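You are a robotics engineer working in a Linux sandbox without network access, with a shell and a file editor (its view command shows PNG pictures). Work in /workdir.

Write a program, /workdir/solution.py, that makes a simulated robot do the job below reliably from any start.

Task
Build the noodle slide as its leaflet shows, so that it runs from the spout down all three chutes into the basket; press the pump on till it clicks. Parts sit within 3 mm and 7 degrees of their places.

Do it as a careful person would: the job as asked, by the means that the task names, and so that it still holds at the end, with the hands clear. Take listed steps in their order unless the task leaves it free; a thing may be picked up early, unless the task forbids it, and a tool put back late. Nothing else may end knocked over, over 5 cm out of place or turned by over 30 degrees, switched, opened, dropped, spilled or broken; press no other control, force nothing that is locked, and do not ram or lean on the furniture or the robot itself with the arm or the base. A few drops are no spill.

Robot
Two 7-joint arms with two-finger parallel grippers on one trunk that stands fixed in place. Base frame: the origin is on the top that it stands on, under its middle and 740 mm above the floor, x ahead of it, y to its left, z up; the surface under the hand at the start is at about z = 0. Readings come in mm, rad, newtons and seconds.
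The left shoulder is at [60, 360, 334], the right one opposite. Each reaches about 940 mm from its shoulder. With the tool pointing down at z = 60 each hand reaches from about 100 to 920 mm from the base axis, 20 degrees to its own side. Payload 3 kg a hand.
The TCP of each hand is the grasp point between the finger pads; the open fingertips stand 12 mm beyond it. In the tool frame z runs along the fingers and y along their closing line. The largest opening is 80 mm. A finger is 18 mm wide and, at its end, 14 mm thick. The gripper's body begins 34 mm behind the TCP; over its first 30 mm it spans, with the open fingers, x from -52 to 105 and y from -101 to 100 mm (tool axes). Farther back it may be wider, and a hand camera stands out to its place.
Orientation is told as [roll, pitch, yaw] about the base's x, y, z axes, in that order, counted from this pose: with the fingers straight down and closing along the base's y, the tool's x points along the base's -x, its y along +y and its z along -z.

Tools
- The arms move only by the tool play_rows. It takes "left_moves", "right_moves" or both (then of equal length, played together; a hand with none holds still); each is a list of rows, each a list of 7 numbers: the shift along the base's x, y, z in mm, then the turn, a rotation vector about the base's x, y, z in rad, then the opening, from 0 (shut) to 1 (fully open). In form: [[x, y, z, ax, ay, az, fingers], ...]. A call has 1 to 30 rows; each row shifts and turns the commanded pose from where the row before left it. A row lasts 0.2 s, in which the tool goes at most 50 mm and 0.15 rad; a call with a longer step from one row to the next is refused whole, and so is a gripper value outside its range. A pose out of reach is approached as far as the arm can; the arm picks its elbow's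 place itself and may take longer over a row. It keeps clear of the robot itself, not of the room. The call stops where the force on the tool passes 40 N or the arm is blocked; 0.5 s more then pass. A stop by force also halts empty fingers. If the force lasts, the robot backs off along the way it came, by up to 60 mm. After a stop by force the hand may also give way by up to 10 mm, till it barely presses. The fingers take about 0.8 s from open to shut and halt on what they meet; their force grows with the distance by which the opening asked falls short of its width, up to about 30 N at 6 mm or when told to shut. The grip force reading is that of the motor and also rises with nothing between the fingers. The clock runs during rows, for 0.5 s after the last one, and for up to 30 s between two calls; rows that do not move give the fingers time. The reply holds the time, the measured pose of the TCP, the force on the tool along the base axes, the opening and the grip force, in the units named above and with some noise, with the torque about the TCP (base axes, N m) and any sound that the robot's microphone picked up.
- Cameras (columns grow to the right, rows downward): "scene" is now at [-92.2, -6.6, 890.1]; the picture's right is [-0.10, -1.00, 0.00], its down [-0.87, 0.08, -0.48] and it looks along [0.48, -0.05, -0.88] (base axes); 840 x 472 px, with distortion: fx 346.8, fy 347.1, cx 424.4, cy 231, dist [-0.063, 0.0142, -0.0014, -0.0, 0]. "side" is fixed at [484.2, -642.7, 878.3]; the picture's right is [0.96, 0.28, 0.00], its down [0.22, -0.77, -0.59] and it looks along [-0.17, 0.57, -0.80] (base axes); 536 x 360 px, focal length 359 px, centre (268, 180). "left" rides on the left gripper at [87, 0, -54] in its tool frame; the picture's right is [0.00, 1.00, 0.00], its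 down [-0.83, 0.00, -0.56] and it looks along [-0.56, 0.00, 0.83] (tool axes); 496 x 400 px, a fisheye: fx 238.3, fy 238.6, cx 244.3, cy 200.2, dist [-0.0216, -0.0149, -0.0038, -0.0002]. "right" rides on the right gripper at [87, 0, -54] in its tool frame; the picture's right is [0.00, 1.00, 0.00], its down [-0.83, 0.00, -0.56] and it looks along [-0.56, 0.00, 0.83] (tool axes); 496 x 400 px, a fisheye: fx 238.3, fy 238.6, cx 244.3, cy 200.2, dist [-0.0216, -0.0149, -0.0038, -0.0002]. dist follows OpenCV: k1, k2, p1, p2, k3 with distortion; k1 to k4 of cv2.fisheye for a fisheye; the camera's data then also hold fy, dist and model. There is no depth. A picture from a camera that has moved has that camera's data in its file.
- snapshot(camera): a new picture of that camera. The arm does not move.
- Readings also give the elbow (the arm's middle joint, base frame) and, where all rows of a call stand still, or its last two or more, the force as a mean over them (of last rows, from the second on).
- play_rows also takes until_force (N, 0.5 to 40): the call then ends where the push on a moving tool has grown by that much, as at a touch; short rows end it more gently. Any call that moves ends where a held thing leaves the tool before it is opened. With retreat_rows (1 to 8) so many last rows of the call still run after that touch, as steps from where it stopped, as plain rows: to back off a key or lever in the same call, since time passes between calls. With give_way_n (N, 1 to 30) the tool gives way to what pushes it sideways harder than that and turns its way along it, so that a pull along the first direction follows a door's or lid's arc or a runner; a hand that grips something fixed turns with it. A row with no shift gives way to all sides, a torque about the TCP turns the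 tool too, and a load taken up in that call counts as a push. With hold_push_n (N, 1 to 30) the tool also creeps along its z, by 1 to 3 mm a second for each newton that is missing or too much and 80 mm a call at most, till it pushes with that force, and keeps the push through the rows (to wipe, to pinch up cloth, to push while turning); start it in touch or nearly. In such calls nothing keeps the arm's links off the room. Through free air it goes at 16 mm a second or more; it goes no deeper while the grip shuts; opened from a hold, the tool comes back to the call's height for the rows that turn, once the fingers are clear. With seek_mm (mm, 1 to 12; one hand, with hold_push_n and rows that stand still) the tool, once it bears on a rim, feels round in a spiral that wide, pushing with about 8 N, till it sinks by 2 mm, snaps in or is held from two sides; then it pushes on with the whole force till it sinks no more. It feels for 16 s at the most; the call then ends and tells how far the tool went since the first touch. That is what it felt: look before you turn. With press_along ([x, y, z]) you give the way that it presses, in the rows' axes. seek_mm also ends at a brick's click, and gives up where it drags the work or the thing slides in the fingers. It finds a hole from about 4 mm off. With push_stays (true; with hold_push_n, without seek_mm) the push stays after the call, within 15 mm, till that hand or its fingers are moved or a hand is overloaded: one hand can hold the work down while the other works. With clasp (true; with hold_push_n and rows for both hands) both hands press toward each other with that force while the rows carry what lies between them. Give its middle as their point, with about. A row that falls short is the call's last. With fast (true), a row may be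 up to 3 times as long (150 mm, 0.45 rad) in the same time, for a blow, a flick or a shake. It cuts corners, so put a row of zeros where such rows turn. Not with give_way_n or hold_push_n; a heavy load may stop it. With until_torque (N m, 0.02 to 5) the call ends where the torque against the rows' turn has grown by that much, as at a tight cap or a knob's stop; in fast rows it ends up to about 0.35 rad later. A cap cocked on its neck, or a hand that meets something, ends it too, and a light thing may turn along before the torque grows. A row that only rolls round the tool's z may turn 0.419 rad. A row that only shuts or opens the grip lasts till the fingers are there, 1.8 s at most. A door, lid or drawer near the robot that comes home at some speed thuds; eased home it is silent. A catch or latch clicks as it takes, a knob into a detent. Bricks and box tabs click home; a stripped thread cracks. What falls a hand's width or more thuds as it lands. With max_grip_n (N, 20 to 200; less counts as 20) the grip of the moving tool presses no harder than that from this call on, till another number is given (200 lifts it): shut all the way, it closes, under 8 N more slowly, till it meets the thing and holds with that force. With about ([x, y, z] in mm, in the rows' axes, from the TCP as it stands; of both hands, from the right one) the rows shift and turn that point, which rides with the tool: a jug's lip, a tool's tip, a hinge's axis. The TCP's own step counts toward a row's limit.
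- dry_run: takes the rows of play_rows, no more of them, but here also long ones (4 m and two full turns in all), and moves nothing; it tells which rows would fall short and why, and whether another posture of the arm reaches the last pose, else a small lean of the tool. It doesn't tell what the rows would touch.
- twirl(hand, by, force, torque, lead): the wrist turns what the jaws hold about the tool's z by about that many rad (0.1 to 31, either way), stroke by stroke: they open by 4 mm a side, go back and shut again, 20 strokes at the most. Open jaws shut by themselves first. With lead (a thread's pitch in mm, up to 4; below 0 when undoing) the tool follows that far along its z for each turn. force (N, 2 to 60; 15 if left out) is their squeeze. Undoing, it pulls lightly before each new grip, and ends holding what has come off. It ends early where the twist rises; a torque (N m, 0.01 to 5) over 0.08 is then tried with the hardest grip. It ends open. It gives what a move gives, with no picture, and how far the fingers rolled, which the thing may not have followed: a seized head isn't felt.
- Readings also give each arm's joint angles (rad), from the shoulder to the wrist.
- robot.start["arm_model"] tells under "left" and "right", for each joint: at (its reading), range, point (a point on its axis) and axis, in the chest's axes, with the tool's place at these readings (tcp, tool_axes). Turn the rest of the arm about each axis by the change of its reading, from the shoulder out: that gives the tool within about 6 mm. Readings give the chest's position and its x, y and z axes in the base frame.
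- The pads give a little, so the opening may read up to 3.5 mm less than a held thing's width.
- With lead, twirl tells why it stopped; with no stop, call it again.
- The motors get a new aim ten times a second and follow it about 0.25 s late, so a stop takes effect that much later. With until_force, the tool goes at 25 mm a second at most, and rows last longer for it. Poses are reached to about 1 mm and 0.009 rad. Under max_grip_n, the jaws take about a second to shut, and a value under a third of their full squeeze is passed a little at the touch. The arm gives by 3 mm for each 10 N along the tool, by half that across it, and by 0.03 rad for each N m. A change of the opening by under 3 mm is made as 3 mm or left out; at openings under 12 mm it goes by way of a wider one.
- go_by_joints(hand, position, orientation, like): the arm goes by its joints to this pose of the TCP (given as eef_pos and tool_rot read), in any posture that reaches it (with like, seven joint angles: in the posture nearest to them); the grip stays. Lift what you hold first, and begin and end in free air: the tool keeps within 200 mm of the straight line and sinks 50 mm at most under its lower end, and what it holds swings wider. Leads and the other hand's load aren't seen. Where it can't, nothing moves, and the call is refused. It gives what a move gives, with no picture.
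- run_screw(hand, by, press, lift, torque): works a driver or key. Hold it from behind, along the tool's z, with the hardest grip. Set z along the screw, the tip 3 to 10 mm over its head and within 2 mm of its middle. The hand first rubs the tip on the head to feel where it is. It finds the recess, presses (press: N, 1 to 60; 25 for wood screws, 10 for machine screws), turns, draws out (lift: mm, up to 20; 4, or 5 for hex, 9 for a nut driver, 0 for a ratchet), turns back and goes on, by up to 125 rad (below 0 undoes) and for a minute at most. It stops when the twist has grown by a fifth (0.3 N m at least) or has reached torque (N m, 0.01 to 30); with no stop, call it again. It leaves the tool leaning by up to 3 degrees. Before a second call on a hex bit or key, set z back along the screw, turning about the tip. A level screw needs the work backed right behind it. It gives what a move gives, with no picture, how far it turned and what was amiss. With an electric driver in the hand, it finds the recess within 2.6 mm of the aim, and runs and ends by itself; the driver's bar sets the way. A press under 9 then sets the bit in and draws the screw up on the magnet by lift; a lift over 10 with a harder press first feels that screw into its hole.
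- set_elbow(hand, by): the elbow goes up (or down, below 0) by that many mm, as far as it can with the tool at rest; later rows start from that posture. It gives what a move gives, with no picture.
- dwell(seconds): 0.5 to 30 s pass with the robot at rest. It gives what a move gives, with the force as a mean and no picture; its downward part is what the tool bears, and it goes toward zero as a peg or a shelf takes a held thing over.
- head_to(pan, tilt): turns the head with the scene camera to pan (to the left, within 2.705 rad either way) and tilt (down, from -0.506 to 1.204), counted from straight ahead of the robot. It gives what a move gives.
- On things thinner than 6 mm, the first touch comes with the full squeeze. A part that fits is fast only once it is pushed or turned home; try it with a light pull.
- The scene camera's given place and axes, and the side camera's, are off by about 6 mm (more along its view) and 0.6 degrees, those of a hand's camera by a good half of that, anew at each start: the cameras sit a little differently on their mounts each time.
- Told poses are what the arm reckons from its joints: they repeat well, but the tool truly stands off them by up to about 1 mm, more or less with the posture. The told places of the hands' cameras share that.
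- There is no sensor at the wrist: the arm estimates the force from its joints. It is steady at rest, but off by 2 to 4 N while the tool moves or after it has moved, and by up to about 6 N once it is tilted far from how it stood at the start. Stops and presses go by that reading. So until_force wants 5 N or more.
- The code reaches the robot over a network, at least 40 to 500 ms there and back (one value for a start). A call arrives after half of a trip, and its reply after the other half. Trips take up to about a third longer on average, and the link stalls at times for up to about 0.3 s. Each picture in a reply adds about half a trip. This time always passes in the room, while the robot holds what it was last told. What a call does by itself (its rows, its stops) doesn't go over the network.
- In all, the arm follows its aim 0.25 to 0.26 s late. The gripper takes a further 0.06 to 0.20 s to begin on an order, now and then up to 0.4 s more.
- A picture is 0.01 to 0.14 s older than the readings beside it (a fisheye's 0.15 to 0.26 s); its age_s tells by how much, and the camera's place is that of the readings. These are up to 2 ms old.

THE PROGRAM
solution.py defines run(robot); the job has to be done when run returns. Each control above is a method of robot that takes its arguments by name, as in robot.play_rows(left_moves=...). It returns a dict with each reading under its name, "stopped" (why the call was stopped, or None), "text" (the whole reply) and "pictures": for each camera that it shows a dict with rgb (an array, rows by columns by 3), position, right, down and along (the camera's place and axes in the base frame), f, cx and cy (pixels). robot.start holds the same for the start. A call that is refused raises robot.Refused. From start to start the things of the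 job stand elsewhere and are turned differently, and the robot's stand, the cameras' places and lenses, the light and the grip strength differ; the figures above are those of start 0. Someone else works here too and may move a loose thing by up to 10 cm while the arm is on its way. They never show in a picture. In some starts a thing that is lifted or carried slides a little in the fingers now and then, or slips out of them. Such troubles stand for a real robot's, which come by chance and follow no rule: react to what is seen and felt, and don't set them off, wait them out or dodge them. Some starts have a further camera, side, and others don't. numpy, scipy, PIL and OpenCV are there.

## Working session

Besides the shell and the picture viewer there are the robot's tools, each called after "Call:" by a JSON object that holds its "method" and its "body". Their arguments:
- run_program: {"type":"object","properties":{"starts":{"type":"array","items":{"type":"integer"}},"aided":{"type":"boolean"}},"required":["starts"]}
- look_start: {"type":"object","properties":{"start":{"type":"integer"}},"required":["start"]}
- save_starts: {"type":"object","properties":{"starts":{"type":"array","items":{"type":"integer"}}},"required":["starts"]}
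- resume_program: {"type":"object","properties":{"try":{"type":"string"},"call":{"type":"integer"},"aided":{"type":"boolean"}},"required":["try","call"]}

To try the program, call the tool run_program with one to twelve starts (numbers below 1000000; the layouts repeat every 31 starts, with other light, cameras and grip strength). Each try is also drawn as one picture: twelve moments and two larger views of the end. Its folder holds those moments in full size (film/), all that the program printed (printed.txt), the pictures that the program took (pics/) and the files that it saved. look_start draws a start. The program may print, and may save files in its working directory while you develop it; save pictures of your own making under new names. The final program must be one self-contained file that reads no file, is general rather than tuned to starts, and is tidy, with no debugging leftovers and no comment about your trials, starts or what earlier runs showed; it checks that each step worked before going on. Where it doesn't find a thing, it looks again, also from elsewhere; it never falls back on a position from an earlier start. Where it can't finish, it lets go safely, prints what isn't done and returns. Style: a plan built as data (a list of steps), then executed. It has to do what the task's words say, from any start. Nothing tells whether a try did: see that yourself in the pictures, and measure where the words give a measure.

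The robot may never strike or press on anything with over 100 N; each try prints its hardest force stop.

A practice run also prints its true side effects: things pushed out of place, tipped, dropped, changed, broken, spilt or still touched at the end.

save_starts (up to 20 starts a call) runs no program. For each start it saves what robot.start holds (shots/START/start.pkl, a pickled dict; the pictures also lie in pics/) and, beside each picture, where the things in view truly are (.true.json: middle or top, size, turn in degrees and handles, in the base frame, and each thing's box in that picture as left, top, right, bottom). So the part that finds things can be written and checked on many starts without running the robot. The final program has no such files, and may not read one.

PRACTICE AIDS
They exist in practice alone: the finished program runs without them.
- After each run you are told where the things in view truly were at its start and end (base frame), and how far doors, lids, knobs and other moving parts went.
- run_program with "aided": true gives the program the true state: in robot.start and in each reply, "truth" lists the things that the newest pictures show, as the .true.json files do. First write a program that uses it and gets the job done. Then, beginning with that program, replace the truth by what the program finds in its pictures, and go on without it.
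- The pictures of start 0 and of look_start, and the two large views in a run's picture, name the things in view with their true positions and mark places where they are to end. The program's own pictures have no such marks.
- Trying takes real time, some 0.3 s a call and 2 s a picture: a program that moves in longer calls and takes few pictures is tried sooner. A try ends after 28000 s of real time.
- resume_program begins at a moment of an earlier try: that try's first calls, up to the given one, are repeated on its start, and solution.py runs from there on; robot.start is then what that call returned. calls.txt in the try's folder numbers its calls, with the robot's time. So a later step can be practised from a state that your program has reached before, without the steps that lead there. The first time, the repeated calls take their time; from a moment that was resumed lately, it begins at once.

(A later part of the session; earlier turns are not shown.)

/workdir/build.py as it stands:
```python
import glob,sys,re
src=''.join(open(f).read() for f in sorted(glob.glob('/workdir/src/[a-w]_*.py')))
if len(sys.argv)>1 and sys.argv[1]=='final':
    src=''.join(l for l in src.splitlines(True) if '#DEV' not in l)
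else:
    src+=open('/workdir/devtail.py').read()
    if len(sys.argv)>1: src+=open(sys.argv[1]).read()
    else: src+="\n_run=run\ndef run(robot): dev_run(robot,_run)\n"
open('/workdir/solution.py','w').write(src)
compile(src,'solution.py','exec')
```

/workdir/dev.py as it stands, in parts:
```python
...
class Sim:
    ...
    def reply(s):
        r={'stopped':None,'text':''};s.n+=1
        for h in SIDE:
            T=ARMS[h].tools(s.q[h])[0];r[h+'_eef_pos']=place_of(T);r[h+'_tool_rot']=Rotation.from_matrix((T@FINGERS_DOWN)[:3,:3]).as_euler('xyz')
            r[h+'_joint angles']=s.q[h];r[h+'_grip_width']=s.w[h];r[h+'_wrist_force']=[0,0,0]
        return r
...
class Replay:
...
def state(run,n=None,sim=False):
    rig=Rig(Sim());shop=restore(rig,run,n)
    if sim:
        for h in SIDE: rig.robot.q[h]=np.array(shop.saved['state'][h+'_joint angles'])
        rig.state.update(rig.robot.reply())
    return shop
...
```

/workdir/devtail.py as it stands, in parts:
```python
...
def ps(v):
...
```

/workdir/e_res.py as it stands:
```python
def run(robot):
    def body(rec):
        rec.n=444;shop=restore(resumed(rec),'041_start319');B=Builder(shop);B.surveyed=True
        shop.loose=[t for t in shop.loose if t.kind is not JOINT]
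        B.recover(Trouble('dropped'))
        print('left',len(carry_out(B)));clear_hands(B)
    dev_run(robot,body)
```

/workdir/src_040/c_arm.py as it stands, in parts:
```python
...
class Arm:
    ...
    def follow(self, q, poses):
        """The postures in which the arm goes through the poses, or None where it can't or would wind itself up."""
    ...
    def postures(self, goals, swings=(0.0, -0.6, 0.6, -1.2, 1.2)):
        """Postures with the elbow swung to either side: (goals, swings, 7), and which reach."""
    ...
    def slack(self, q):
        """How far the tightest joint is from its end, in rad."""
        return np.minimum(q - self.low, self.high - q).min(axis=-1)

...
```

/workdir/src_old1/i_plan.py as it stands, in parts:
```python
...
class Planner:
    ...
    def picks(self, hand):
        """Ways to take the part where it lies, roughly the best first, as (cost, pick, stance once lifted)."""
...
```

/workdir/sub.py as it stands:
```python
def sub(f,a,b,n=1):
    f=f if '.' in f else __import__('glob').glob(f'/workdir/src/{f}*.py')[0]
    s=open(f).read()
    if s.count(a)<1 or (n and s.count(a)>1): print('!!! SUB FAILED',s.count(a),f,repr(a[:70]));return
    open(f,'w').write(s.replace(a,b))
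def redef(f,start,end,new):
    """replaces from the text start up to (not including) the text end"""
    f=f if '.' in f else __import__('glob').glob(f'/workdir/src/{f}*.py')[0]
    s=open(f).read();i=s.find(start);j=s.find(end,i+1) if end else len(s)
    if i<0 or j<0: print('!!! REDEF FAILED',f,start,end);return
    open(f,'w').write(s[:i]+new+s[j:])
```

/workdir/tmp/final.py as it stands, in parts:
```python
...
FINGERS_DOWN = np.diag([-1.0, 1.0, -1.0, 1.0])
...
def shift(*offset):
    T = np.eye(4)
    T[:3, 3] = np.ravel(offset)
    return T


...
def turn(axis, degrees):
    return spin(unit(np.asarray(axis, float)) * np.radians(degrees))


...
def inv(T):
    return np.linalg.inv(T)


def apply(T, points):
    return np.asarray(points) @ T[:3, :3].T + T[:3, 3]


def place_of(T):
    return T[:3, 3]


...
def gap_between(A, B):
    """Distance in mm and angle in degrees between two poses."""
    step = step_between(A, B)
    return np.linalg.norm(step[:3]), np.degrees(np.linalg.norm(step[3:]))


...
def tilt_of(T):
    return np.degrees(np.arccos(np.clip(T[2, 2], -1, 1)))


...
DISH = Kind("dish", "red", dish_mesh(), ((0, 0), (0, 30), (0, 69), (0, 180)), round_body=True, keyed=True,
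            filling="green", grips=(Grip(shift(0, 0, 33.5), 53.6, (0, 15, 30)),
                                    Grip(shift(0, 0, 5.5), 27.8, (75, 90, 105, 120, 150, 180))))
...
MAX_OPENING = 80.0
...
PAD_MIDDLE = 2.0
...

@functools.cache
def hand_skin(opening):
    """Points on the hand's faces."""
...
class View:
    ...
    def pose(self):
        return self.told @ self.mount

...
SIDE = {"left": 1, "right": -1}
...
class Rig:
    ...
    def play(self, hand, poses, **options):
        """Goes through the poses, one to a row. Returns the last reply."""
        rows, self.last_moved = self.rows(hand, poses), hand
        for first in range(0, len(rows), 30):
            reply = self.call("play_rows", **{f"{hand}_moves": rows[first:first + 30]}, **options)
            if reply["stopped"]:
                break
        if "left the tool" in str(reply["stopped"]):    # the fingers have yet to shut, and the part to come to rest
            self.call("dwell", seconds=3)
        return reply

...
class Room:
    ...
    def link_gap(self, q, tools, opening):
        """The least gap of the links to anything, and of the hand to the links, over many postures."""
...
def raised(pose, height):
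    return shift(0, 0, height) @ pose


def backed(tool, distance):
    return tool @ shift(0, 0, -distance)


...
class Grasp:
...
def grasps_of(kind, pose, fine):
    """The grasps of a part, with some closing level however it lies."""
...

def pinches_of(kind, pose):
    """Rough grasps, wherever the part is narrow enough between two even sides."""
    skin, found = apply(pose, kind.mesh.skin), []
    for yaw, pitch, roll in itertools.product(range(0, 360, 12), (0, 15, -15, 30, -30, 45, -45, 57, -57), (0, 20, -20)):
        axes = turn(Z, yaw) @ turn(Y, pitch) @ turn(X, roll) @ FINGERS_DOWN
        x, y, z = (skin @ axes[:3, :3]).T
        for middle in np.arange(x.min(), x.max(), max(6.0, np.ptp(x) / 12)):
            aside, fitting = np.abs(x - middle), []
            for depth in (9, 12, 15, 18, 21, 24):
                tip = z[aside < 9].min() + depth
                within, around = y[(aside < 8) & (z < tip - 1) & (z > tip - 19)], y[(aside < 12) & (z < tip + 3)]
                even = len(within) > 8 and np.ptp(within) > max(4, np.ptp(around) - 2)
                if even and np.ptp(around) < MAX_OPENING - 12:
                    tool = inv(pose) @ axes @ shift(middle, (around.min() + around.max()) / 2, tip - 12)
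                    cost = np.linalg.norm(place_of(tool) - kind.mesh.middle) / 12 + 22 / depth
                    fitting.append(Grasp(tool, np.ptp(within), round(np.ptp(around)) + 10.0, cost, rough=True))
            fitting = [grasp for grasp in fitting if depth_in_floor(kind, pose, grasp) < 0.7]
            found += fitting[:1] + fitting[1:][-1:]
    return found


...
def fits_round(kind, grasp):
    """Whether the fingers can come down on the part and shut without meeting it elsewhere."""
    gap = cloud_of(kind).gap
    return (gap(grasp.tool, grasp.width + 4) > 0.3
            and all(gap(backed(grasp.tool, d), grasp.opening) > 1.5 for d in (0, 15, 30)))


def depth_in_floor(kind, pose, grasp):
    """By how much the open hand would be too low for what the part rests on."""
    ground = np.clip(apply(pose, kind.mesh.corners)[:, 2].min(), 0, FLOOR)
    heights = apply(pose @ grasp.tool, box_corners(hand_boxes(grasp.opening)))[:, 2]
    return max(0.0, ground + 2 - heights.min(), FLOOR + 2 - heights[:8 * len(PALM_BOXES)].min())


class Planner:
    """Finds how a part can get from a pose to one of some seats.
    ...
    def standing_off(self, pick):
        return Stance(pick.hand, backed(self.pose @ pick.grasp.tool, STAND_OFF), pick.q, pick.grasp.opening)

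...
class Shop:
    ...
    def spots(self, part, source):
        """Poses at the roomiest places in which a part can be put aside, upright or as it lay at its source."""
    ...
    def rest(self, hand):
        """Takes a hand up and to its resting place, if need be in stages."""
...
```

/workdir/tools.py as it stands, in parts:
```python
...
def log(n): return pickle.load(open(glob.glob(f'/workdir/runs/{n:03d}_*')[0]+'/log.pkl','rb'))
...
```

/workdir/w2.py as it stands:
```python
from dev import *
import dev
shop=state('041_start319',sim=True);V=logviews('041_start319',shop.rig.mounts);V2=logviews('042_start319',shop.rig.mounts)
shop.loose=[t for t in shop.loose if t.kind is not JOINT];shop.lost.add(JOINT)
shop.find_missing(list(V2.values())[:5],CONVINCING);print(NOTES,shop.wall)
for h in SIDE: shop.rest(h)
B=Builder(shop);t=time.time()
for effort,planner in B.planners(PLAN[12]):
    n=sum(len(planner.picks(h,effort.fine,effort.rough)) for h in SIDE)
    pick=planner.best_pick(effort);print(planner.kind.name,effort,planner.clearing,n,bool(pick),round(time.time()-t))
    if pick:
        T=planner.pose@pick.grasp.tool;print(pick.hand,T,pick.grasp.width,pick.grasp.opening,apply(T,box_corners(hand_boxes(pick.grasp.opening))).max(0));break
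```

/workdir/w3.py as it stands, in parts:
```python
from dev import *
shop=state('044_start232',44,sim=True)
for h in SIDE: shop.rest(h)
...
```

View /workdir/tmp/a.png

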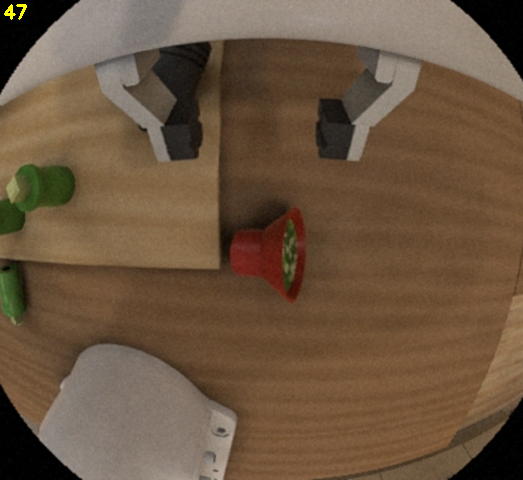

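```bash
cd /workdir; export OMP_NUM_THREADS=1 OPENBLAS_NUM_THREADS=1; cat > w4.py <<'E'
from dev import *
shop=state('044_start232',44,sim=True)
for h in SIDE: shop.rest(h)
dish=[t for t in shop.loose if t.kind is DISH][0]
P=Planner(shop,dish,dish.pose,shop.spots(dish,dish.pose),clearing=True)
room=P.rooms['right'];C=collections.Counter()
for g in grasps_of(DISH,dish.pose,True):
    tool=dish.pose@g.tool;tilt=tilt_of(tool@FINGERS_DOWN)
    if tilt>=62: continue
    short=depth_in_floor(DISH,dish.pose,g)/-tool[2,2]
    if short>=5: C[g.width,'floor']+=1;continue
    g=replace(g,tool=backed(g.tool,short));tool=dish.pose@g.tool
    coming=[backed(tool,d) for d in (15,30,50,70)];going=[raised(tool,z) for z in (20,40,55)]
    if min(room.hand_gap(t,g.opening) for t in [tool]+coming+going)<2: C[g.width,'gap']+=1;continue
    if not fits_round(DISH,g): C[g.width,'fits']+=1;continue
    (opts,),(ok,)=room.arm.postures(tool)
    if not ok.any(): C[g.width,'reach']+=1;continue
    best=max(opts[ok],key=lambda q:min(room.arm.slack(q)*100,room.link_gap(q,[tool],g.opening)))
    a=room.arm.follow(best,coming);b=room.arm.follow(best,going)
    print(g.width,ps(tool),tool[:3,2].round(2),'slack %.2f gap %.0f'%(room.arm.slack(best),room.link_gap(best,[tool],g.opening)),a is not None,b is not None,best.round(1))
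print(C)
E
python w4.py | tail -40; sed -n 85,198p src/c_arm.py
```

```text
53.6 (215.5 -497.5 27.5 y-97.5 t40.5) [-0.16  0.63 -0.76] slack 0.25 gap -49 True True [ 0.2  0.4 -0.9  2.8  0.8  1.   0.1]
53.6 (215.1 -496.4 26.2 y-92.3 t39.4) [-0.1   0.63 -0.77] slack 0.23 gap -48 True True [ 0.1  0.4 -0.9  2.8  0.9  1.  -0.1]
53.6 (215.0 -496.4 26.2 y-87.1 t39.1) [-0.03  0.63 -0.78] slack 0.21 gap -48 True True [ 0.1  0.4 -0.9  2.8  0.9  0.9 -0.2]
53.6 (214.8 -496.4 26.2 y-82.0 t39.4) [ 0.03  0.63 -0.77] slack 0.20 gap -50 True True [ 0.   0.4 -0.8  2.8  1.   0.9 -0.4]
53.6 (214.5 -497.5 27.5 y-76.8 t40.5) [ 0.1   0.64 -0.76] slack 0.20 gap -53 True True [-0.   0.4 -0.8  2.8  1.   1.  -0.5]
53.6 (215.4 -498.0 27.3 y-98.6 t47.5) [-0.14  0.73 -0.68] slack 0.33 gap -73 True True [ 0.   0.5 -0.8  2.7  0.8  1.1  0.1]
53.6 (215.1 -496.6 26.0 y-92.8 t46.8) [-0.09  0.72 -0.68] slack 0.31 gap -71 True True [ 0.   0.5 -0.8  2.7  0.9  1.1 -0.1]
53.6 (215.0 -496.6 26.1 y-87.1 t46.6) [-0.04  0.73 -0.69] slack 0.29 gap -72 True True [-0.   0.5 -0.8  2.7  0.9  1.1 -0.2]
53.6 (214.9 -496.6 26.0 y-81.5 t46.8) [ 0.01  0.73 -0.68] slack 0.29 gap -72 True True [-0.1  0.5 -0.8  2.8  0.9  1.1 -0.4]
53.6 (214.6 -498.0 27.3 y-75.7 t47.5) [ 0.06  0.73 -0.68] slack 0.28 gap -75 True True [-0.1  0.5 -0.8  2.8  0.9  1.1 -0.5]
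53.6 (215.1 -498.7 27.3 y-87.1 t54.1) [-0.04  0.81 -0.59] slack 0.38 gap -94 True True [-0.1  0.6 -0.8  2.7  0.8  1.3 -0.3]
27.8 (213.6 -468.6 16.6 y-87.1 t13.4) [ 0.01 -0.23 -0.97] slack 0.09 gap -27 False False [ 1.   0.6 -0.8  3.   2.5  0.2 -0.6]
27.8 (214.1 -468.6 18.7 y-89.5 t9.3) [-0.12 -0.11 -0.99] slack 0.13 gap -9 True True [ 0.3  0.4 -0.3  2.9  2.1  0.  -0.5]
27.8 (213.6 -468.8 16.7 y-87.1 t5.9) [ 0.01 -0.1  -0.99] slack 0.13 gap -14 True False [ 0.5  0.4 -0.5  2.9  2.4  0.1 -1. ]
27.8 (213.1 -468.6 18.7 y-84.8 t9.3) [ 0.13 -0.09 -0.99] slack 0.00 gap -21 False False [-0.1  0.3 -0.3  2.9  2.9  0.2 -1.8]
27.8 (213.6 -468.8 16.7 y92.9 t5.9) [ 0.01 -0.1  -0.99] slack 0.10 gap -19 False False [-1.2  0.3  0.3  2.9 -2.4  0.2 -0.2]
27.8 (213.1 -468.6 18.7 y95.2 t9.3) [ 0.13 -0.09 -0.99] slack 0.08 gap -24 False False [-1.7  0.3  0.7  3.  -2.6  0.3 -0.1]
27.8 (214.1 -468.6 18.7 y90.5 t9.3) [-0.12 -0.11 -0.99] slack 0.07 gap -9 False False [ 0.7  0.4 -0.6  3.   1.9  0.1 -3.4]
27.8 (213.6 -468.6 16.6 y92.9 t13.4) [ 0.01 -0.23 -0.97] slack 0.04 gap -33 False False [-1.3  0.2  0.5  3.  -2.3  0.4 -0.1]
27.8 (212.9 -467.9 19.6 y94.7 t15.3) [ 0.14 -0.22 -0.96] slack 0.06 gap -44 False False [-0.8  0.2  0.1  3.  -2.8  0.3  0.4]
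27.8 (212.7 -466.9 20.3 y94.2 t22.2) [ 0.15 -0.35 -0.93] slack 0.00 gap -61 False False [-0.6  0.2 -0.   3.  -2.6  0.4  0.4]
27.8 (212.5 -465.8 20.7 y93.8 t29.4) [ 0.15 -0.47 -0.87] slack 0.00 gap -71 False False [ 0.6  0.3 -0.8  3.  -2.5  0.4  0.7]
Counter({(27.8, 'floor'): 175, (53.6, 'floor'): 101, (27.8, 'gap'): 10, (27.8, 'reach'): 2})
        model = start["arm_model"][side]
        chest = shift(start["chest position"])
        chest[:3, :3] = np.transpose(start["chest axes"])
        self.at = np.array(model["at"])
        self.low, self.high = np.transpose(model["range"])
        self.points = apply(chest, model["point"])
        self.axes = unit(np.array(model["axis"]) @ chest[:3, :3].T)
        self.tool = chest @ frame(model["tool_axes"][0], model["tool_axes"][2], model["tcp"])
        self.shoulder = self.points[1]
        self.trunk = np.array([[*self.shoulder - Z * down, radius] for down, radius in TRUNK])
        self.sense = np.sign(self.axes[0, 2])
        self.twists = np.zeros((7, 4, 4))
        self.twists[:, :3, :3] = np.cross(np.eye(3), self.axes[:, None])
        self.twists[:, :3, 3] = np.cross(self.points, self.axes)
        self._enclose_links()

    def _enclose_links(self):
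        _, shoulder, bend, elbow, wrist, _, flange = self.points
        _, pitch2, _, pitch4, roll5, pitch6, _ = self.axes
        upper = unit(bend - shoulder)
        fore = roll5 * np.sign(roll5 @ (wrist - elbow))
        along = self.tool[:3, 2]
        balls = [(0, shoulder - Z * d, 62) for d in (280, 235, 190, 145, 100)]
        pedestal = len(balls)
        balls += [(0, shoulder - pitch2 * d, 60) for d in (20, 75)]
        balls += [(1, shoulder + pitch2 * d, 60) for d in (20, 75)]
        balls += [(1, shoulder + upper * d, 60) for d in (110, 170)]
        balls += [(2, bend - upper * d, 57) for d in (90, 40)]
        balls += [(2, elbow + pitch4 * d, 55) for d in (15, 60)]
        balls += [(3, elbow - pitch4 * d, 55) for d in (15, 60)]
        balls += [(3, wrist - fore * d, 58) for d in (330, 280)]
        balls += [(4, wrist - fore * a + pitch6 * b, r) for a, b, r in
                  ((220, 0, 60), (175, 45, 50), (120, 80, 36), (70, 88, 36), (0, 45, 58), (0, 78, 54))]
        balls += [(5, wrist, 52), (5, flange - along * 100, 52), (5, flange - along * 140, 52)]
        balls += [(6, flange - along * 40, 48)]
        self.ball_link = np.array([b[0] for b in balls])
        self.ball_centre = np.array([[*b[1], 1.0] for b in balls])
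        self.ball_radius = np.array([b[2] for b in balls], float)
        self.berth = self.ball_radius + np.where(np.arange(len(balls)) < pedestal, 41, 10)  # the robot keeps this off

    def links(self, q):
        """How each link has moved since the model's readings: (postures, 7, 4, 4)."""
        angle = (np.atleast_2d(q) - self.at)[:, :, None, None]
        moved = np.eye(4) + np.sin(angle) * self.twists + (1 - np.cos(angle)) * (self.twists @ self.twists)
        for i in range(1, 7):
            moved[:, i] = moved[:, i - 1] @ moved[:, i]
        return moved

    def tools(self, q):
        return self.links(q)[:, 6] @ self.tool

    def balls(self, q):
        return (self.links(q)[:, self.ball_link, :3] @ self.ball_centre[:, :, None])[..., 0]

    def solve(self, q, goals, rounds):
        """Least joint motion from q towards tool poses; also tells which were reached."""
        q = np.array(np.atleast_2d(q), float)
        lever = 250.0
        for k in range(rounds + 1):
            moved = self.links(q)
            tool = moved[:, 6] @ self.tool
            twist = Rotation.from_matrix(goals[..., :3, :3] @ tool[:, :3, :3].transpose(0, 2, 1)).as_rotvec()
            error = np.hstack([(goals[..., :3, 3] - tool[:, :3, 3]) / lever, twist])
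            size = np.linalg.norm(error, axis=1, keepdims=True)
            if k == rounds or size.max() < 1e-3:
                break
            axes = (moved[:, :, :3, :3] @ self.axes[:, :, None])[..., 0]
            points = (moved[:, :, :3, :3] @ self.points[:, :, None])[..., 0] + moved[:, :, :3, 3]
            J = np.concatenate([np.cross(axes, tool[:, None, :3, 3] - points) / lever, axes], axis=2)
            error *= np.minimum(1, 0.5 / (size + 1e-9))
            for _ in range(2):
                normal = J.transpose(0, 2, 1) @ J + 2e-3 * np.eye(6)
                step = (J @ np.linalg.solve(normal, error[:, :, None]))[..., 0]
                pinned = ((q >= self.high) & (step > 0)) | ((q <= self.low) & (step < 0))
                if not pinned.any():
                    break
                J = J * ~pinned[:, :, None]
            q = np.clip(q + step, self.low, self.high)
        return q, size[:, 0] < 5e-3

    def follow(self, q, poses):
        """The postures in which the arm goes through the poses, or None where it can't or would wind itself up."""
        postures, most_swing = [], max(MOST_SWING, abs(q[2]) + 0.3)
        for pose in poses:
            (q,), (reached,) = self.solve(q, pose, 5)
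            if not reached or self.slack(q) < 0.03 or abs(q[2]) > most_swing:
                return None
            postures.append(q)
        return np.array(postures)

    def postures(self, goals, swings=(0.0, -0.6, 0.6, -1.2, 1.2)):
        """Postures with the elbow swung to either side: (goals, swings, 7), and which reach."""
        goals = np.repeat(np.reshape(goals, (-1, 4, 4)), len(swings), axis=0)
        swing = np.resize(swings, len(goals))
        flange = goals[:, :3, 3] - 200 * goals[:, :3, 2] - self.shoulder
        bearing = np.arctan2(flange[:, 1], flange[:, 0])
        far = np.clip((np.hypot(flange[:, 0], flange[:, 1]) - 300) / 450, 0, 1)
        yaw = np.arctan2(-goals[:, 1, 0] - goals[:, 0, 1], goals[:, 1, 1] - goals[:, 0, 0])
        middle = (self.low[6] + self.high[6]) / 2
        roll = middle + wrap(self.sense * (bearing - yaw) - middle, 2 * np.pi)
        seeds = np.column_stack([self.sense * bearing + 0.9 * swing, 0.2 + 0.6 * far + 0.3 * np.abs(swing),
                                 -swing, 2.6 - 1.3 * far, 0.7 * swing, np.full(len(goals), 1.0), roll])
        q, reached = self.solve(np.clip(seeds, self.low, self.high), goals, 30)
        reached &= (np.abs(q[:, [0, 2]]) < MOST_SWING).all(axis=1)
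        return q.reshape(-1, len(swings), 7), reached.reshape(-1, len(swings))

    def slack(self, q):
        """How far the tightest joint is from its end, in rad."""
        return np.minimum(q - self.low, self.high - q).min(axis=-1)

    def strain(self, q):
        """How awkward a posture is: near a joint's end, with the elbow swung out, or stretched."""
        return (12 * max(0.0, 0.27 - self.slack(q)) + 0.7 * abs(q[2]) + 4 * max(0.0, abs(q[2]) - 0.9)
                + 0.3 * abs(q[4]) + 2 * max(0.0, 1.8 - q[3]))
```

```bash
cd /workdir; export OMP_NUM_THREADS=1 OPENBLAS_NUM_THREADS=1; cat > w5.py <<'E'
from dev import *
shop=state('044_start232',44,sim=True)
for h in SIDE: shop.rest(h)
dish=[t for t in shop.loose if t.kind is DISH][0]
P=Planner(shop,dish,dish.pose,shop.spots(dish,dish.pose),clearing=True)
def skew(kind,g):
    p=apply(inv(g.tool),kind.mesh.skin);p=p[(np.abs(p[:,0])<9)&(p[:,2]<11)&(p[:,2]>-7)]
    L=p[p[:,1]<p[:,1].min()+.7][:,[0,2]];R=p[p[:,1]>p[:,1].max()-.7][:,[0,2]]
    return cdist(L,R).min()/np.ptp(p[:,1]),L.mean(0).round(),R.mean(0).round(),len(L),len(R)
t=time.time();picks=P.picks('right',True,True);print(len(picks),time.time()-t,len(DISH.mesh.skin))
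for p in sorted(picks,key=lambda p:p.cost)[:30]:
    T=dish.pose@p.grasp.tool;ok=all(map(P.rooms['right'].escape,(p.lifted,P.standing_off(p))))
    print('%.1f w%.1f'%(p.cost,p.grasp.width),ps(T),'axis·y %.2f'%abs(p.grasp.tool[2,1]),'skew %.2f'%skew(DISH,p.grasp)[0],*skew(DISH,p.grasp)[1:],ok)
E
python w5.py
```

```text
31 8.648895740509033 1288
6.6 w32.2 (226.1 -475.8 33.1 y0.0 t45.0) axis·y 0.93 skew 0.04 [-8. 10.] [-4. 10.] 2 3 True
8.0 w32.5 (213.1 -472.7 40.1 y-3.6 t48.4) axis·y 0.99 skew 0.52 [ 5. -4.] [-8.  9.] 4 3 True
8.4 w32.5 (218.1 -473.2 36.7 y-3.6 t48.4) axis·y 0.99 skew 0.52 [ 8. -6.] [-5.  8.] 2 9 True
8.7 w32.6 (220.3 -472.6 38.7 y-3.6 t48.4) axis·y 0.99 skew 0.52 [ 6. -4.] [-5.  9.] 4 5 True
8.7 w52.8 (217.8 -493.4 31.5 y74.7 t24.8) axis·y 0.12 skew 0.12 [1. 6.] [5. 1.] 4 4 True
8.9 w52.8 (218.6 -492.5 33.2 y-105.3 t24.8) axis·y 0.12 skew 0.12 [-5.  2.] [-1.  6.] 3 3 True
9.1 w51.7 (217.8 -497.7 32.0 y98.7 t24.8) axis·y 0.25 skew 0.26 [4. 3.] [-7. 10.] 4 1 True
9.1 w53.3 (217.3 -496.0 31.7 y-93.3 t24.8) axis·y 0.06 skew 0.06 [-0.  7.] [-3.  5.] 3 4 True
9.2 w51.3 (220.3 -488.7 35.3 y74.7 t24.8) axis·y 0.12 skew 0.12 [6. 7.] [8. 1.] 3 1 True
9.2 w53.3 (218.2 -492.8 34.3 y86.7 t24.8) axis·y 0.06 skew 0.06 [6. 6.] [3. 8.] 3 2 True
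9.3 w53.2 (218.7 -490.9 35.5 y-93.3 t24.8) axis·y 0.06 skew 0.06 [-5.  9.] [-7.  6.] 2 2 True
9.3 w53.3 (216.8 -497.8 30.4 y86.7 t24.8) axis·y 0.06 skew 0.06 [1. 5.] [-1.  8.] 4 4 True
9.4 w51.0 (218.1 -495.7 34.0 y-81.3 t24.8) axis·y 0.25 skew 0.26 [7. 7.] [-7.  4.] 2 4 True
9.6 w49.9 (218.2 -492.5 36.0 y98.7 t24.8) axis·y 0.25 skew 0.24 [8. 3.] [-4.  8.] 3 2 True
9.7 w51.0 (221.0 -489.7 38.0 y74.7 t24.8) axis·y 0.12 skew 0.12 [5. 9.] [8. 4.] 2 1 True
9.9 w51.0 (219.3 -496.3 36.7 y-81.3 t24.8) axis·y 0.25 skew 0.26 [ 7. 10.] [-7.  7.] 2 4 True
10.0 w51.3 (220.0 -488.0 39.2 y86.7 t24.8) axis·y 0.06 skew 0.06 [9. 6.] [7. 9.] 1 2 True
10.1 w49.3 (219.6 -493.0 38.6 y98.7 t24.8) axis·y 0.25 skew 0.25 [8. 6.] [-5.  9.] 3 2 True
10.1 w52.3 (220.1 -494.5 38.6 y-105.3 t24.8) axis·y 0.12 skew 0.12 [-5.  8.] [ 0. 10.] 3 1 True
10.1 w48.8 (219.2 -490.8 39.3 y-81.3 t24.8) axis·y 0.25 skew 0.19 [2. 9.] [-8.  6.] 2 4 True
10.1 w53.3 (217.1 -502.1 31.4 y-93.3 t24.8) axis·y 0.06 skew 0.06 [7. 8.] [3. 7.] 2 4 True
10.2 w53.3 (216.8 -504.1 30.4 y86.7 t24.8) axis·y 0.06 skew 0.06 [-5.  6.] [-7. 10.] 4 2 True
10.3 w34.9 (219.5 -473.8 35.8 y-18.6 t35.5) axis·y 0.96 skew 0.49 [ 8. -6.] [-6.  9.] 2 4 True
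10.3 w52.2 (220.3 -494.4 39.6 y86.7 t24.8) axis·y 0.06 skew 0.08 [ 4. 10.] [-0.  9.] 1 2 True
10.5 w52.2 (220.8 -492.6 40.9 y-93.3 t24.8) axis·y 0.06 skew 0.08 [-2. 10.] [-6. 11.] 2 1 True
10.6 w34.9 (221.2 -473.4 38.2 y-18.6 t35.5) axis·y 0.96 skew 0.47 [ 8. -3.] [-3. 11.] 2 3 True
10.6 w33.0 (233.8 -474.5 31.8 y-6.6 t35.5) axis·y 1.00 skew 0.49 [ 1. -4.] [ 7. 10.] 7 2 True
10.7 w33.5 (226.6 -473.3 36.6 y-3.6 t48.4) axis·y 0.99 skew 0.47 [-3. -6.] [-4. 10.] 4 3 True
11.0 w33.0 (230.6 -475.9 26.9 y-6.6 t35.5) axis·y 1.00 skew 0.50 [-7. -7.] [4. 9.] 1 17 True
11.0 w51.0 (220.3 -498.5 39.8 y-93.3 t24.8) axis·y 0.06 skew 0.08 [5. 9.] [1. 9.] 1 1 True
```

```bash
cd /workdir; export OMP_NUM_THREADS=1 OPENBLAS_NUM_THREADS=1; python - <<'E'
from sub import *
redef('i_plan','def pinches_of','@functools.cache\ndef all_grasps','''def off_centre(kind, tool):
    """How far from their middles the two pads would meet the part, in all."""
    points = apply(inv(tool @ shift(0, 0, PAD_MIDDLE)), kind.mesh.skin)
    points = points[(np.abs(points[:, ::2]) < 9.5).all(axis=1)]
    touches = [points[side > side.max() - 0.7, ::2].mean(axis=0) for side in (points[:, 1], -points[:, 1])]
    return np.linalg.norm(touches, axis=1).sum()


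def pinches_of(kind, pose):
    """Rough grasps, wherever the part is narrow enough between two even sides."""
    skin, found = apply(pose, kind.mesh.skin), []
    for yaw, pitch, roll in itertools.product(range(0, 360, 12), (0, 15, -15, 30, -30, 45, -45, 57, -57), (0, 20, -20)):
        axes = turn(Z, yaw) @ turn(Y, pitch) @ turn(X, roll) @ FINGERS_DOWN
        x, y, z = (skin @ axes[:3, :3]).T
        for middle in np.arange(x.min(), x.max(), max(6.0, np.ptp(x) / 12)):
            aside, fitting = np.abs(x - middle), []
            for depth in (9, 12, 15, 18, 21, 24):
                tip = z[aside < 9].min() + depth
                within, around = y[(aside < 8) & (z < tip - 1) & (z > tip - 19)], y[(aside < 12) & (z < tip + 3)]
                even = len(within) > 8 and np.ptp(within) > max(4, np.ptp(around) - 2)
                if even and np.ptp(around) < MAX_OPENING - 12:
                    tool = inv(pose) @ axes @ shift(middle, (around.min() + around.max()) / 2, tip - 12)
                    cost = np.linalg.norm(place_of(tool) - kind.mesh.middle) / 12 + 22 / depth
                    fitting.append(Grasp(tool, np.ptp(within), round(np.ptp(around)) + 10.0, cost, rough=True))
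            fitting = [grasp for grasp in fitting if depth_in_floor(kind, pose, grasp) < 0.7]
            found += fitting[:1] + fitting[1:][-1:]
    return [replace(grasp, cost=grasp.cost + off_centre(kind, grasp.tool) / 2) for grasp in found]


''')
E
python w5.py | head -8; python w2.py | tail -5; python - <<'E'
from dev import *
R=Replay('044_start231')
for i in (313,314,315,316):
    n,k,r=R.log[i-1];print(i,n,[ (a,len(b)) for a,b in k.items() if 'moves' in a],r['text'][:330] if not isinstance(r,str) else r)
E
```

```text
31 9.113798141479492 1288
13.1 w53.3 (216.8 -497.8 30.4 y86.7 t24.8) axis·y 0.06 skew 0.06 [1. 5.] [-1.  8.] 4 4 True
14.0 w52.8 (217.8 -493.4 31.5 y74.7 t24.8) axis·y 0.12 skew 0.12 [1. 6.] [5. 1.] 4 4 True
14.0 w53.3 (217.3 -496.0 31.7 y-93.3 t24.8) axis·y 0.06 skew 0.06 [-0.  7.] [-3.  5.] 3 4 True
14.6 w52.8 (218.6 -492.5 33.2 y-105.3 t24.8) axis·y 0.12 skew 0.12 [-5.  2.] [-1.  6.] 3 3 True
15.8 w53.3 (218.2 -492.8 34.3 y86.7 t24.8) axis·y 0.06 skew 0.06 [6. 6.] [3. 8.] 3 2 True
16.2 w51.7 (217.8 -497.7 32.0 y98.7 t24.8) axis·y 0.25 skew 0.26 [4. 3.] [-7. 10.] 4 1 True
16.9 w32.5 (213.1 -472.7 40.1 y-3.6 t48.4) axis·y 0.99 skew 0.52 [ 5. -4.] [-8.  9.] 4 3 True
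joint Effort(lean=65, fine=True, hand_over=False, rough=True) True 10 True 9
right [[  -0.87   -0.      0.5   772.02]
 [   0.      1.      0.   -164.13]
 [  -0.5     0.     -0.87   29.51]
 [   0.      0.      0.      1.  ]] 54.56993563766713 66.0 [795.06 -62.13 269.02]
313 play_rows [('right_moves', 2)] time: 677.6
left_eef_pos: [413.3, 271.7, 251.1]
left_tool_rot: [-0.396, 0.333, -0.391]
left_wrist_force: [1.0, 1.9, 1.9]
left_mean force: [1.13, 2.08, 1.88]
left_wrist_torque: [0.02, 0.0, 0.15]
left_grip_width: 29.7
left_gripper_force: 44.4
left_joint angles: [-0.117, -0.195, 0.216, 2.477, 0.333, 1.309, -0.401]
left_elbow: [78.9
314 play_rows [('right_moves', 8)] time: 679.8
left_eef_pos: [413.3, 271.7, 251.1]
left_tool_rot: [-0.396, 0.333, -0.391]
left_wrist_force: [1.2, 1.8, 2.0]
left_wrist_torque: [0.03, 0.0, 0.13]
left_grip_width: 29.7
left_gripper_force: 43.9
left_joint angles: [-0.117, -0.195, 0.216, 2.477, 0.333, 1.309, -0.401]
left_elbow: [78.9, 345.0, 660.0]
right_eef_pos: [341.
315 play_rows [('right_moves', 30)] time: 682.3
left_eef_pos: [413.4, 271.6, 251.2]
left_tool_rot: [-0.396, 0.333, -0.391]
left_wrist_force: [1.3, 1.6, 1.9]
left_wrist_torque: [0.05, 0.01, 0.13]
left_grip_width: 29.7
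left_gripper_force: 43.5
left_joint angles: [-0.117, -0.195, 0.216, 2.477, 0.333, 1.309, -0.401]
left_elbow: [79.0, 343.9, 660.0]
right_eef_pos: [399
316 play_rows [('right_moves', 9)] time: 684.7
left_eef_pos: [413.3, 271.8, 251.1]
left_tool_rot: [-0.396, 0.333, -0.391]
left_wrist_force: [1.4, 1.7, 1.9]
left_mean force: [1.21, 1.64, 1.98]
left_wrist_torque: [0.03, 0.03, 0.14]
left_grip_width: 29.7
left_gripper_force: 43.6
left_joint angles: [-0.117, -0.197, 0.215, 2.477, 0.333, 1.309, -0.401]
left_elbow: [79.
```

```bash
cd /workdir; export OMP_NUM_THREADS=1 OPENBLAS_NUM_THREADS=1; python - <<'E'
from dev import *
R=Replay('044_start231')
for i in (314,315,316):
    n,k,r=R.log[i-1];print(i,r['right_eef_pos'],r['right_joint angles'],r['stopped'],[ (a,str(b)[:300]) for a,b in r.items() if not a.startswith(('left','right','chest','text','pict','head','time'))], r['text'].split('\n')[-1][:200])
print(np.array(R.log[314][1]['right_moves'])[:8].round(2))
E
```

```text
314 [341.8, 230.2, 246.4] [0.698, 0.351, 0.592, 2.175, -2.194, 1.005, -0.674] None [('stopped', 'None')] head pan, tilt: [0.248, 1.1]
315 [399.4, 174.6, 438.3] [0.578, -0.052, 0.552, 2.145, -1.726, 0.775, -0.946] None [('stopped', 'None')] head pan, tilt: [0.248, 1.1]
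316 [308.4, 117.4, 429.6] [0.717, -0.019, 0.752, 2.149, -1.342, 1.55, -0.365] None [('stopped', 'None')] head pan, tilt: [0.248, 1.1]
[[  0.     0.    30.     0.     0.     0.     0.55]
 [  0.     0.    30.     0.     0.     0.     0.55]
 [  0.     0.    30.     0.     0.     0.     0.55]
 [  0.     0.    30.     0.     0.     0.     0.55]
 [  0.     0.    30.     0.     0.     0.     0.55]
 [  0.     0.    30.     0.     0.     0.     0.55]
 [ 24.26 -23.63   5.14   0.04   0.02  -0.1    0.55]
 [ 24.26 -23.63   5.14   0.04   0.02  -0.1    0.55]]
```

```bash
cd /workdir; python - <<'E'
from sub import *
sub('g_rig','''        """Goes through the poses, one to a row. Returns the last reply."""''','''        """Goes through the poses, one to a row, till it is stopped or falls short. Returns the last reply."""''')
sub('g_rig','''            if reply["stopped"]:
                break
''','''            distance, angle = gap_between(self.tool(hand), poses[first:first + 30][-1])
            if reply["stopped"] or distance > 15 or angle > 6:
                break
''')
E
python build.py e_res.py
```

```text
(no output)
```

Call:
{"method": "resume_program", "body": {"try": "041_start319", "call": 444}}

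```text
start 319: the program ran to its end; ended at 2083 s after 417 calls; force stops 0; side effects: none; picture: runs/045_start319/film.png
truly, at the start (base frame, mm): noodle slide basin middle [339.0, 153.0, 25.0], turned 89.0 degrees; bamboo joint middle [163.0, -268.0, 15.0], turned -98.0 degrees; bamboo chute middle [217.0, 420.0, 32.0], turned -42.0 degrees; bamboo joint middle [273.0, -5.0, 27.0], turned 67.0 degrees; bamboo joint middle [252.0, -84.0, 36.0], turned -40.0 degrees; bamboo chute middle [360.0, 436.0, 32.0], turned -92.0 degrees; bamboo joint middle [250.0, -277.0, 36.0], turned 83.0 degrees; bamboo joint middle [546.0, -246.0, 15.0], turned -89.0 degrees; bamboo joint middle [303.0, -178.0, 36.0], turned -60.0 degrees; bamboo chute middle [460.0, 432.0, 32.0], turned -92.0 degrees; noodle basket middle [527.0, -152.0, 30.0], turned 82.0 degrees; spring onion dish middle [382.0, -142.0, 25.0], turned 48.0 degrees; riser pipe middle [465.0, -255.0, 85.0], turned -90.0 degrees; water spout middle [433.0, 574.0, 26.0], turned -152.0 degrees; water pump middle [197.0, -175.0, 28.0], turned -151.0 degrees; noodle slide leaflet middle [651.0, 221.0, 133.0], turned -92.0 degrees
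truly, at the end (base frame, mm): noodle slide basin middle [339.0, 153.0, 25.0], turned 89.0 degrees; bamboo joint middle [269.0, 157.0, 106.0], turned -1.0 degrees; bamboo chute middle [323.0, 243.0, 144.0], turned -2.0 degrees; bamboo joint middle [269.0, 156.0, 64.0], turned -90.0 degrees; bamboo joint middle [410.0, 189.0, 64.0], turned -1.0 degrees; bamboo chute middle [410.0, 190.0, 102.0], turned -91.0 degrees; bamboo joint middle [324.0, 243.0, 106.0], turned -91.0 degrees; bamboo joint middle [269.0, 157.0, 148.0], turned -3.0 degrees; bamboo joint middle [324.0, 243.0, 64.0], turned 89.0 degrees; bamboo chute middle [269.0, 156.0, 186.0], turned 87.0 degrees; noodle basket middle [400.0, 76.0, 29.0], turned 2.0 degrees; spring onion dish middle [331.0, 123.0, 53.0], turned 88.0 degrees; riser pipe middle [268.0, 46.0, 158.0], turned -1.0 degrees; water spout middle [268.0, 64.0, 239.0], turned 89.0 degrees; water pump middle [268.0, 46.0, 66.0], turned -1.0 degrees
fit joint (third green post): no joint is to be seen
fit joint (third green post): the right hand was stopped in row 15 (right hand): the held thing left the tool; the commanded pose is now the measured one
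left 0
calls 861 pics 114 cpu 200 clock [2083.2]
```

```bash
cd /workdir; grep -v "basin seen\|faint\|search" runs/045_start319/notes.txt | cut -c1-150 | head -16; python build.py
```

```text
620 STEP fit joint (third green post) 2
620 TROUBLE no joint is to be seen
682 REFUSED go_by_joints it found no way there; nothing moved
704 joint (783.8 -191.9 14.5 y87.9 t90.0) 0.33 2
704 STEP fit joint (third green post) 2
704 effort joint c2
704 pick right (783.8 -191.9 14.5 y87.9 t90.0) (769.6 -173.1 29.5 y12.0 t30.0) 96.41
708    loose seen <0.1 -0.8 0.8|-0.0 0.3 0.2> 0.24 0.56
708 joint (783.9 -191.4 14.3 y86.3 t89.9) 0.27 3
711    gripped joint 41.50 44.14 <-0.2 0.6 -1.4|-0.0 -0.3 -0.0> [-2.1 0.6 4.1] 
713    held seen <2.7 -2.7 1.5|-2.8 -10.3 -10.8> 0.29 24
713 deliver right (556.8 -94.1 41.9 y0.7 t19.9)
714 aside (569.5 -116.0 23.0 y86.3 t89.9)
715    set down (569.5 -116.0 13.3 y86.3 t90.0) [-0.6 1.0 3.7]
729 joint (566.0 -114.2 13.6 y102.1 t90.4) 0.33 4
729 STEP fit joint (third green post) 2
```

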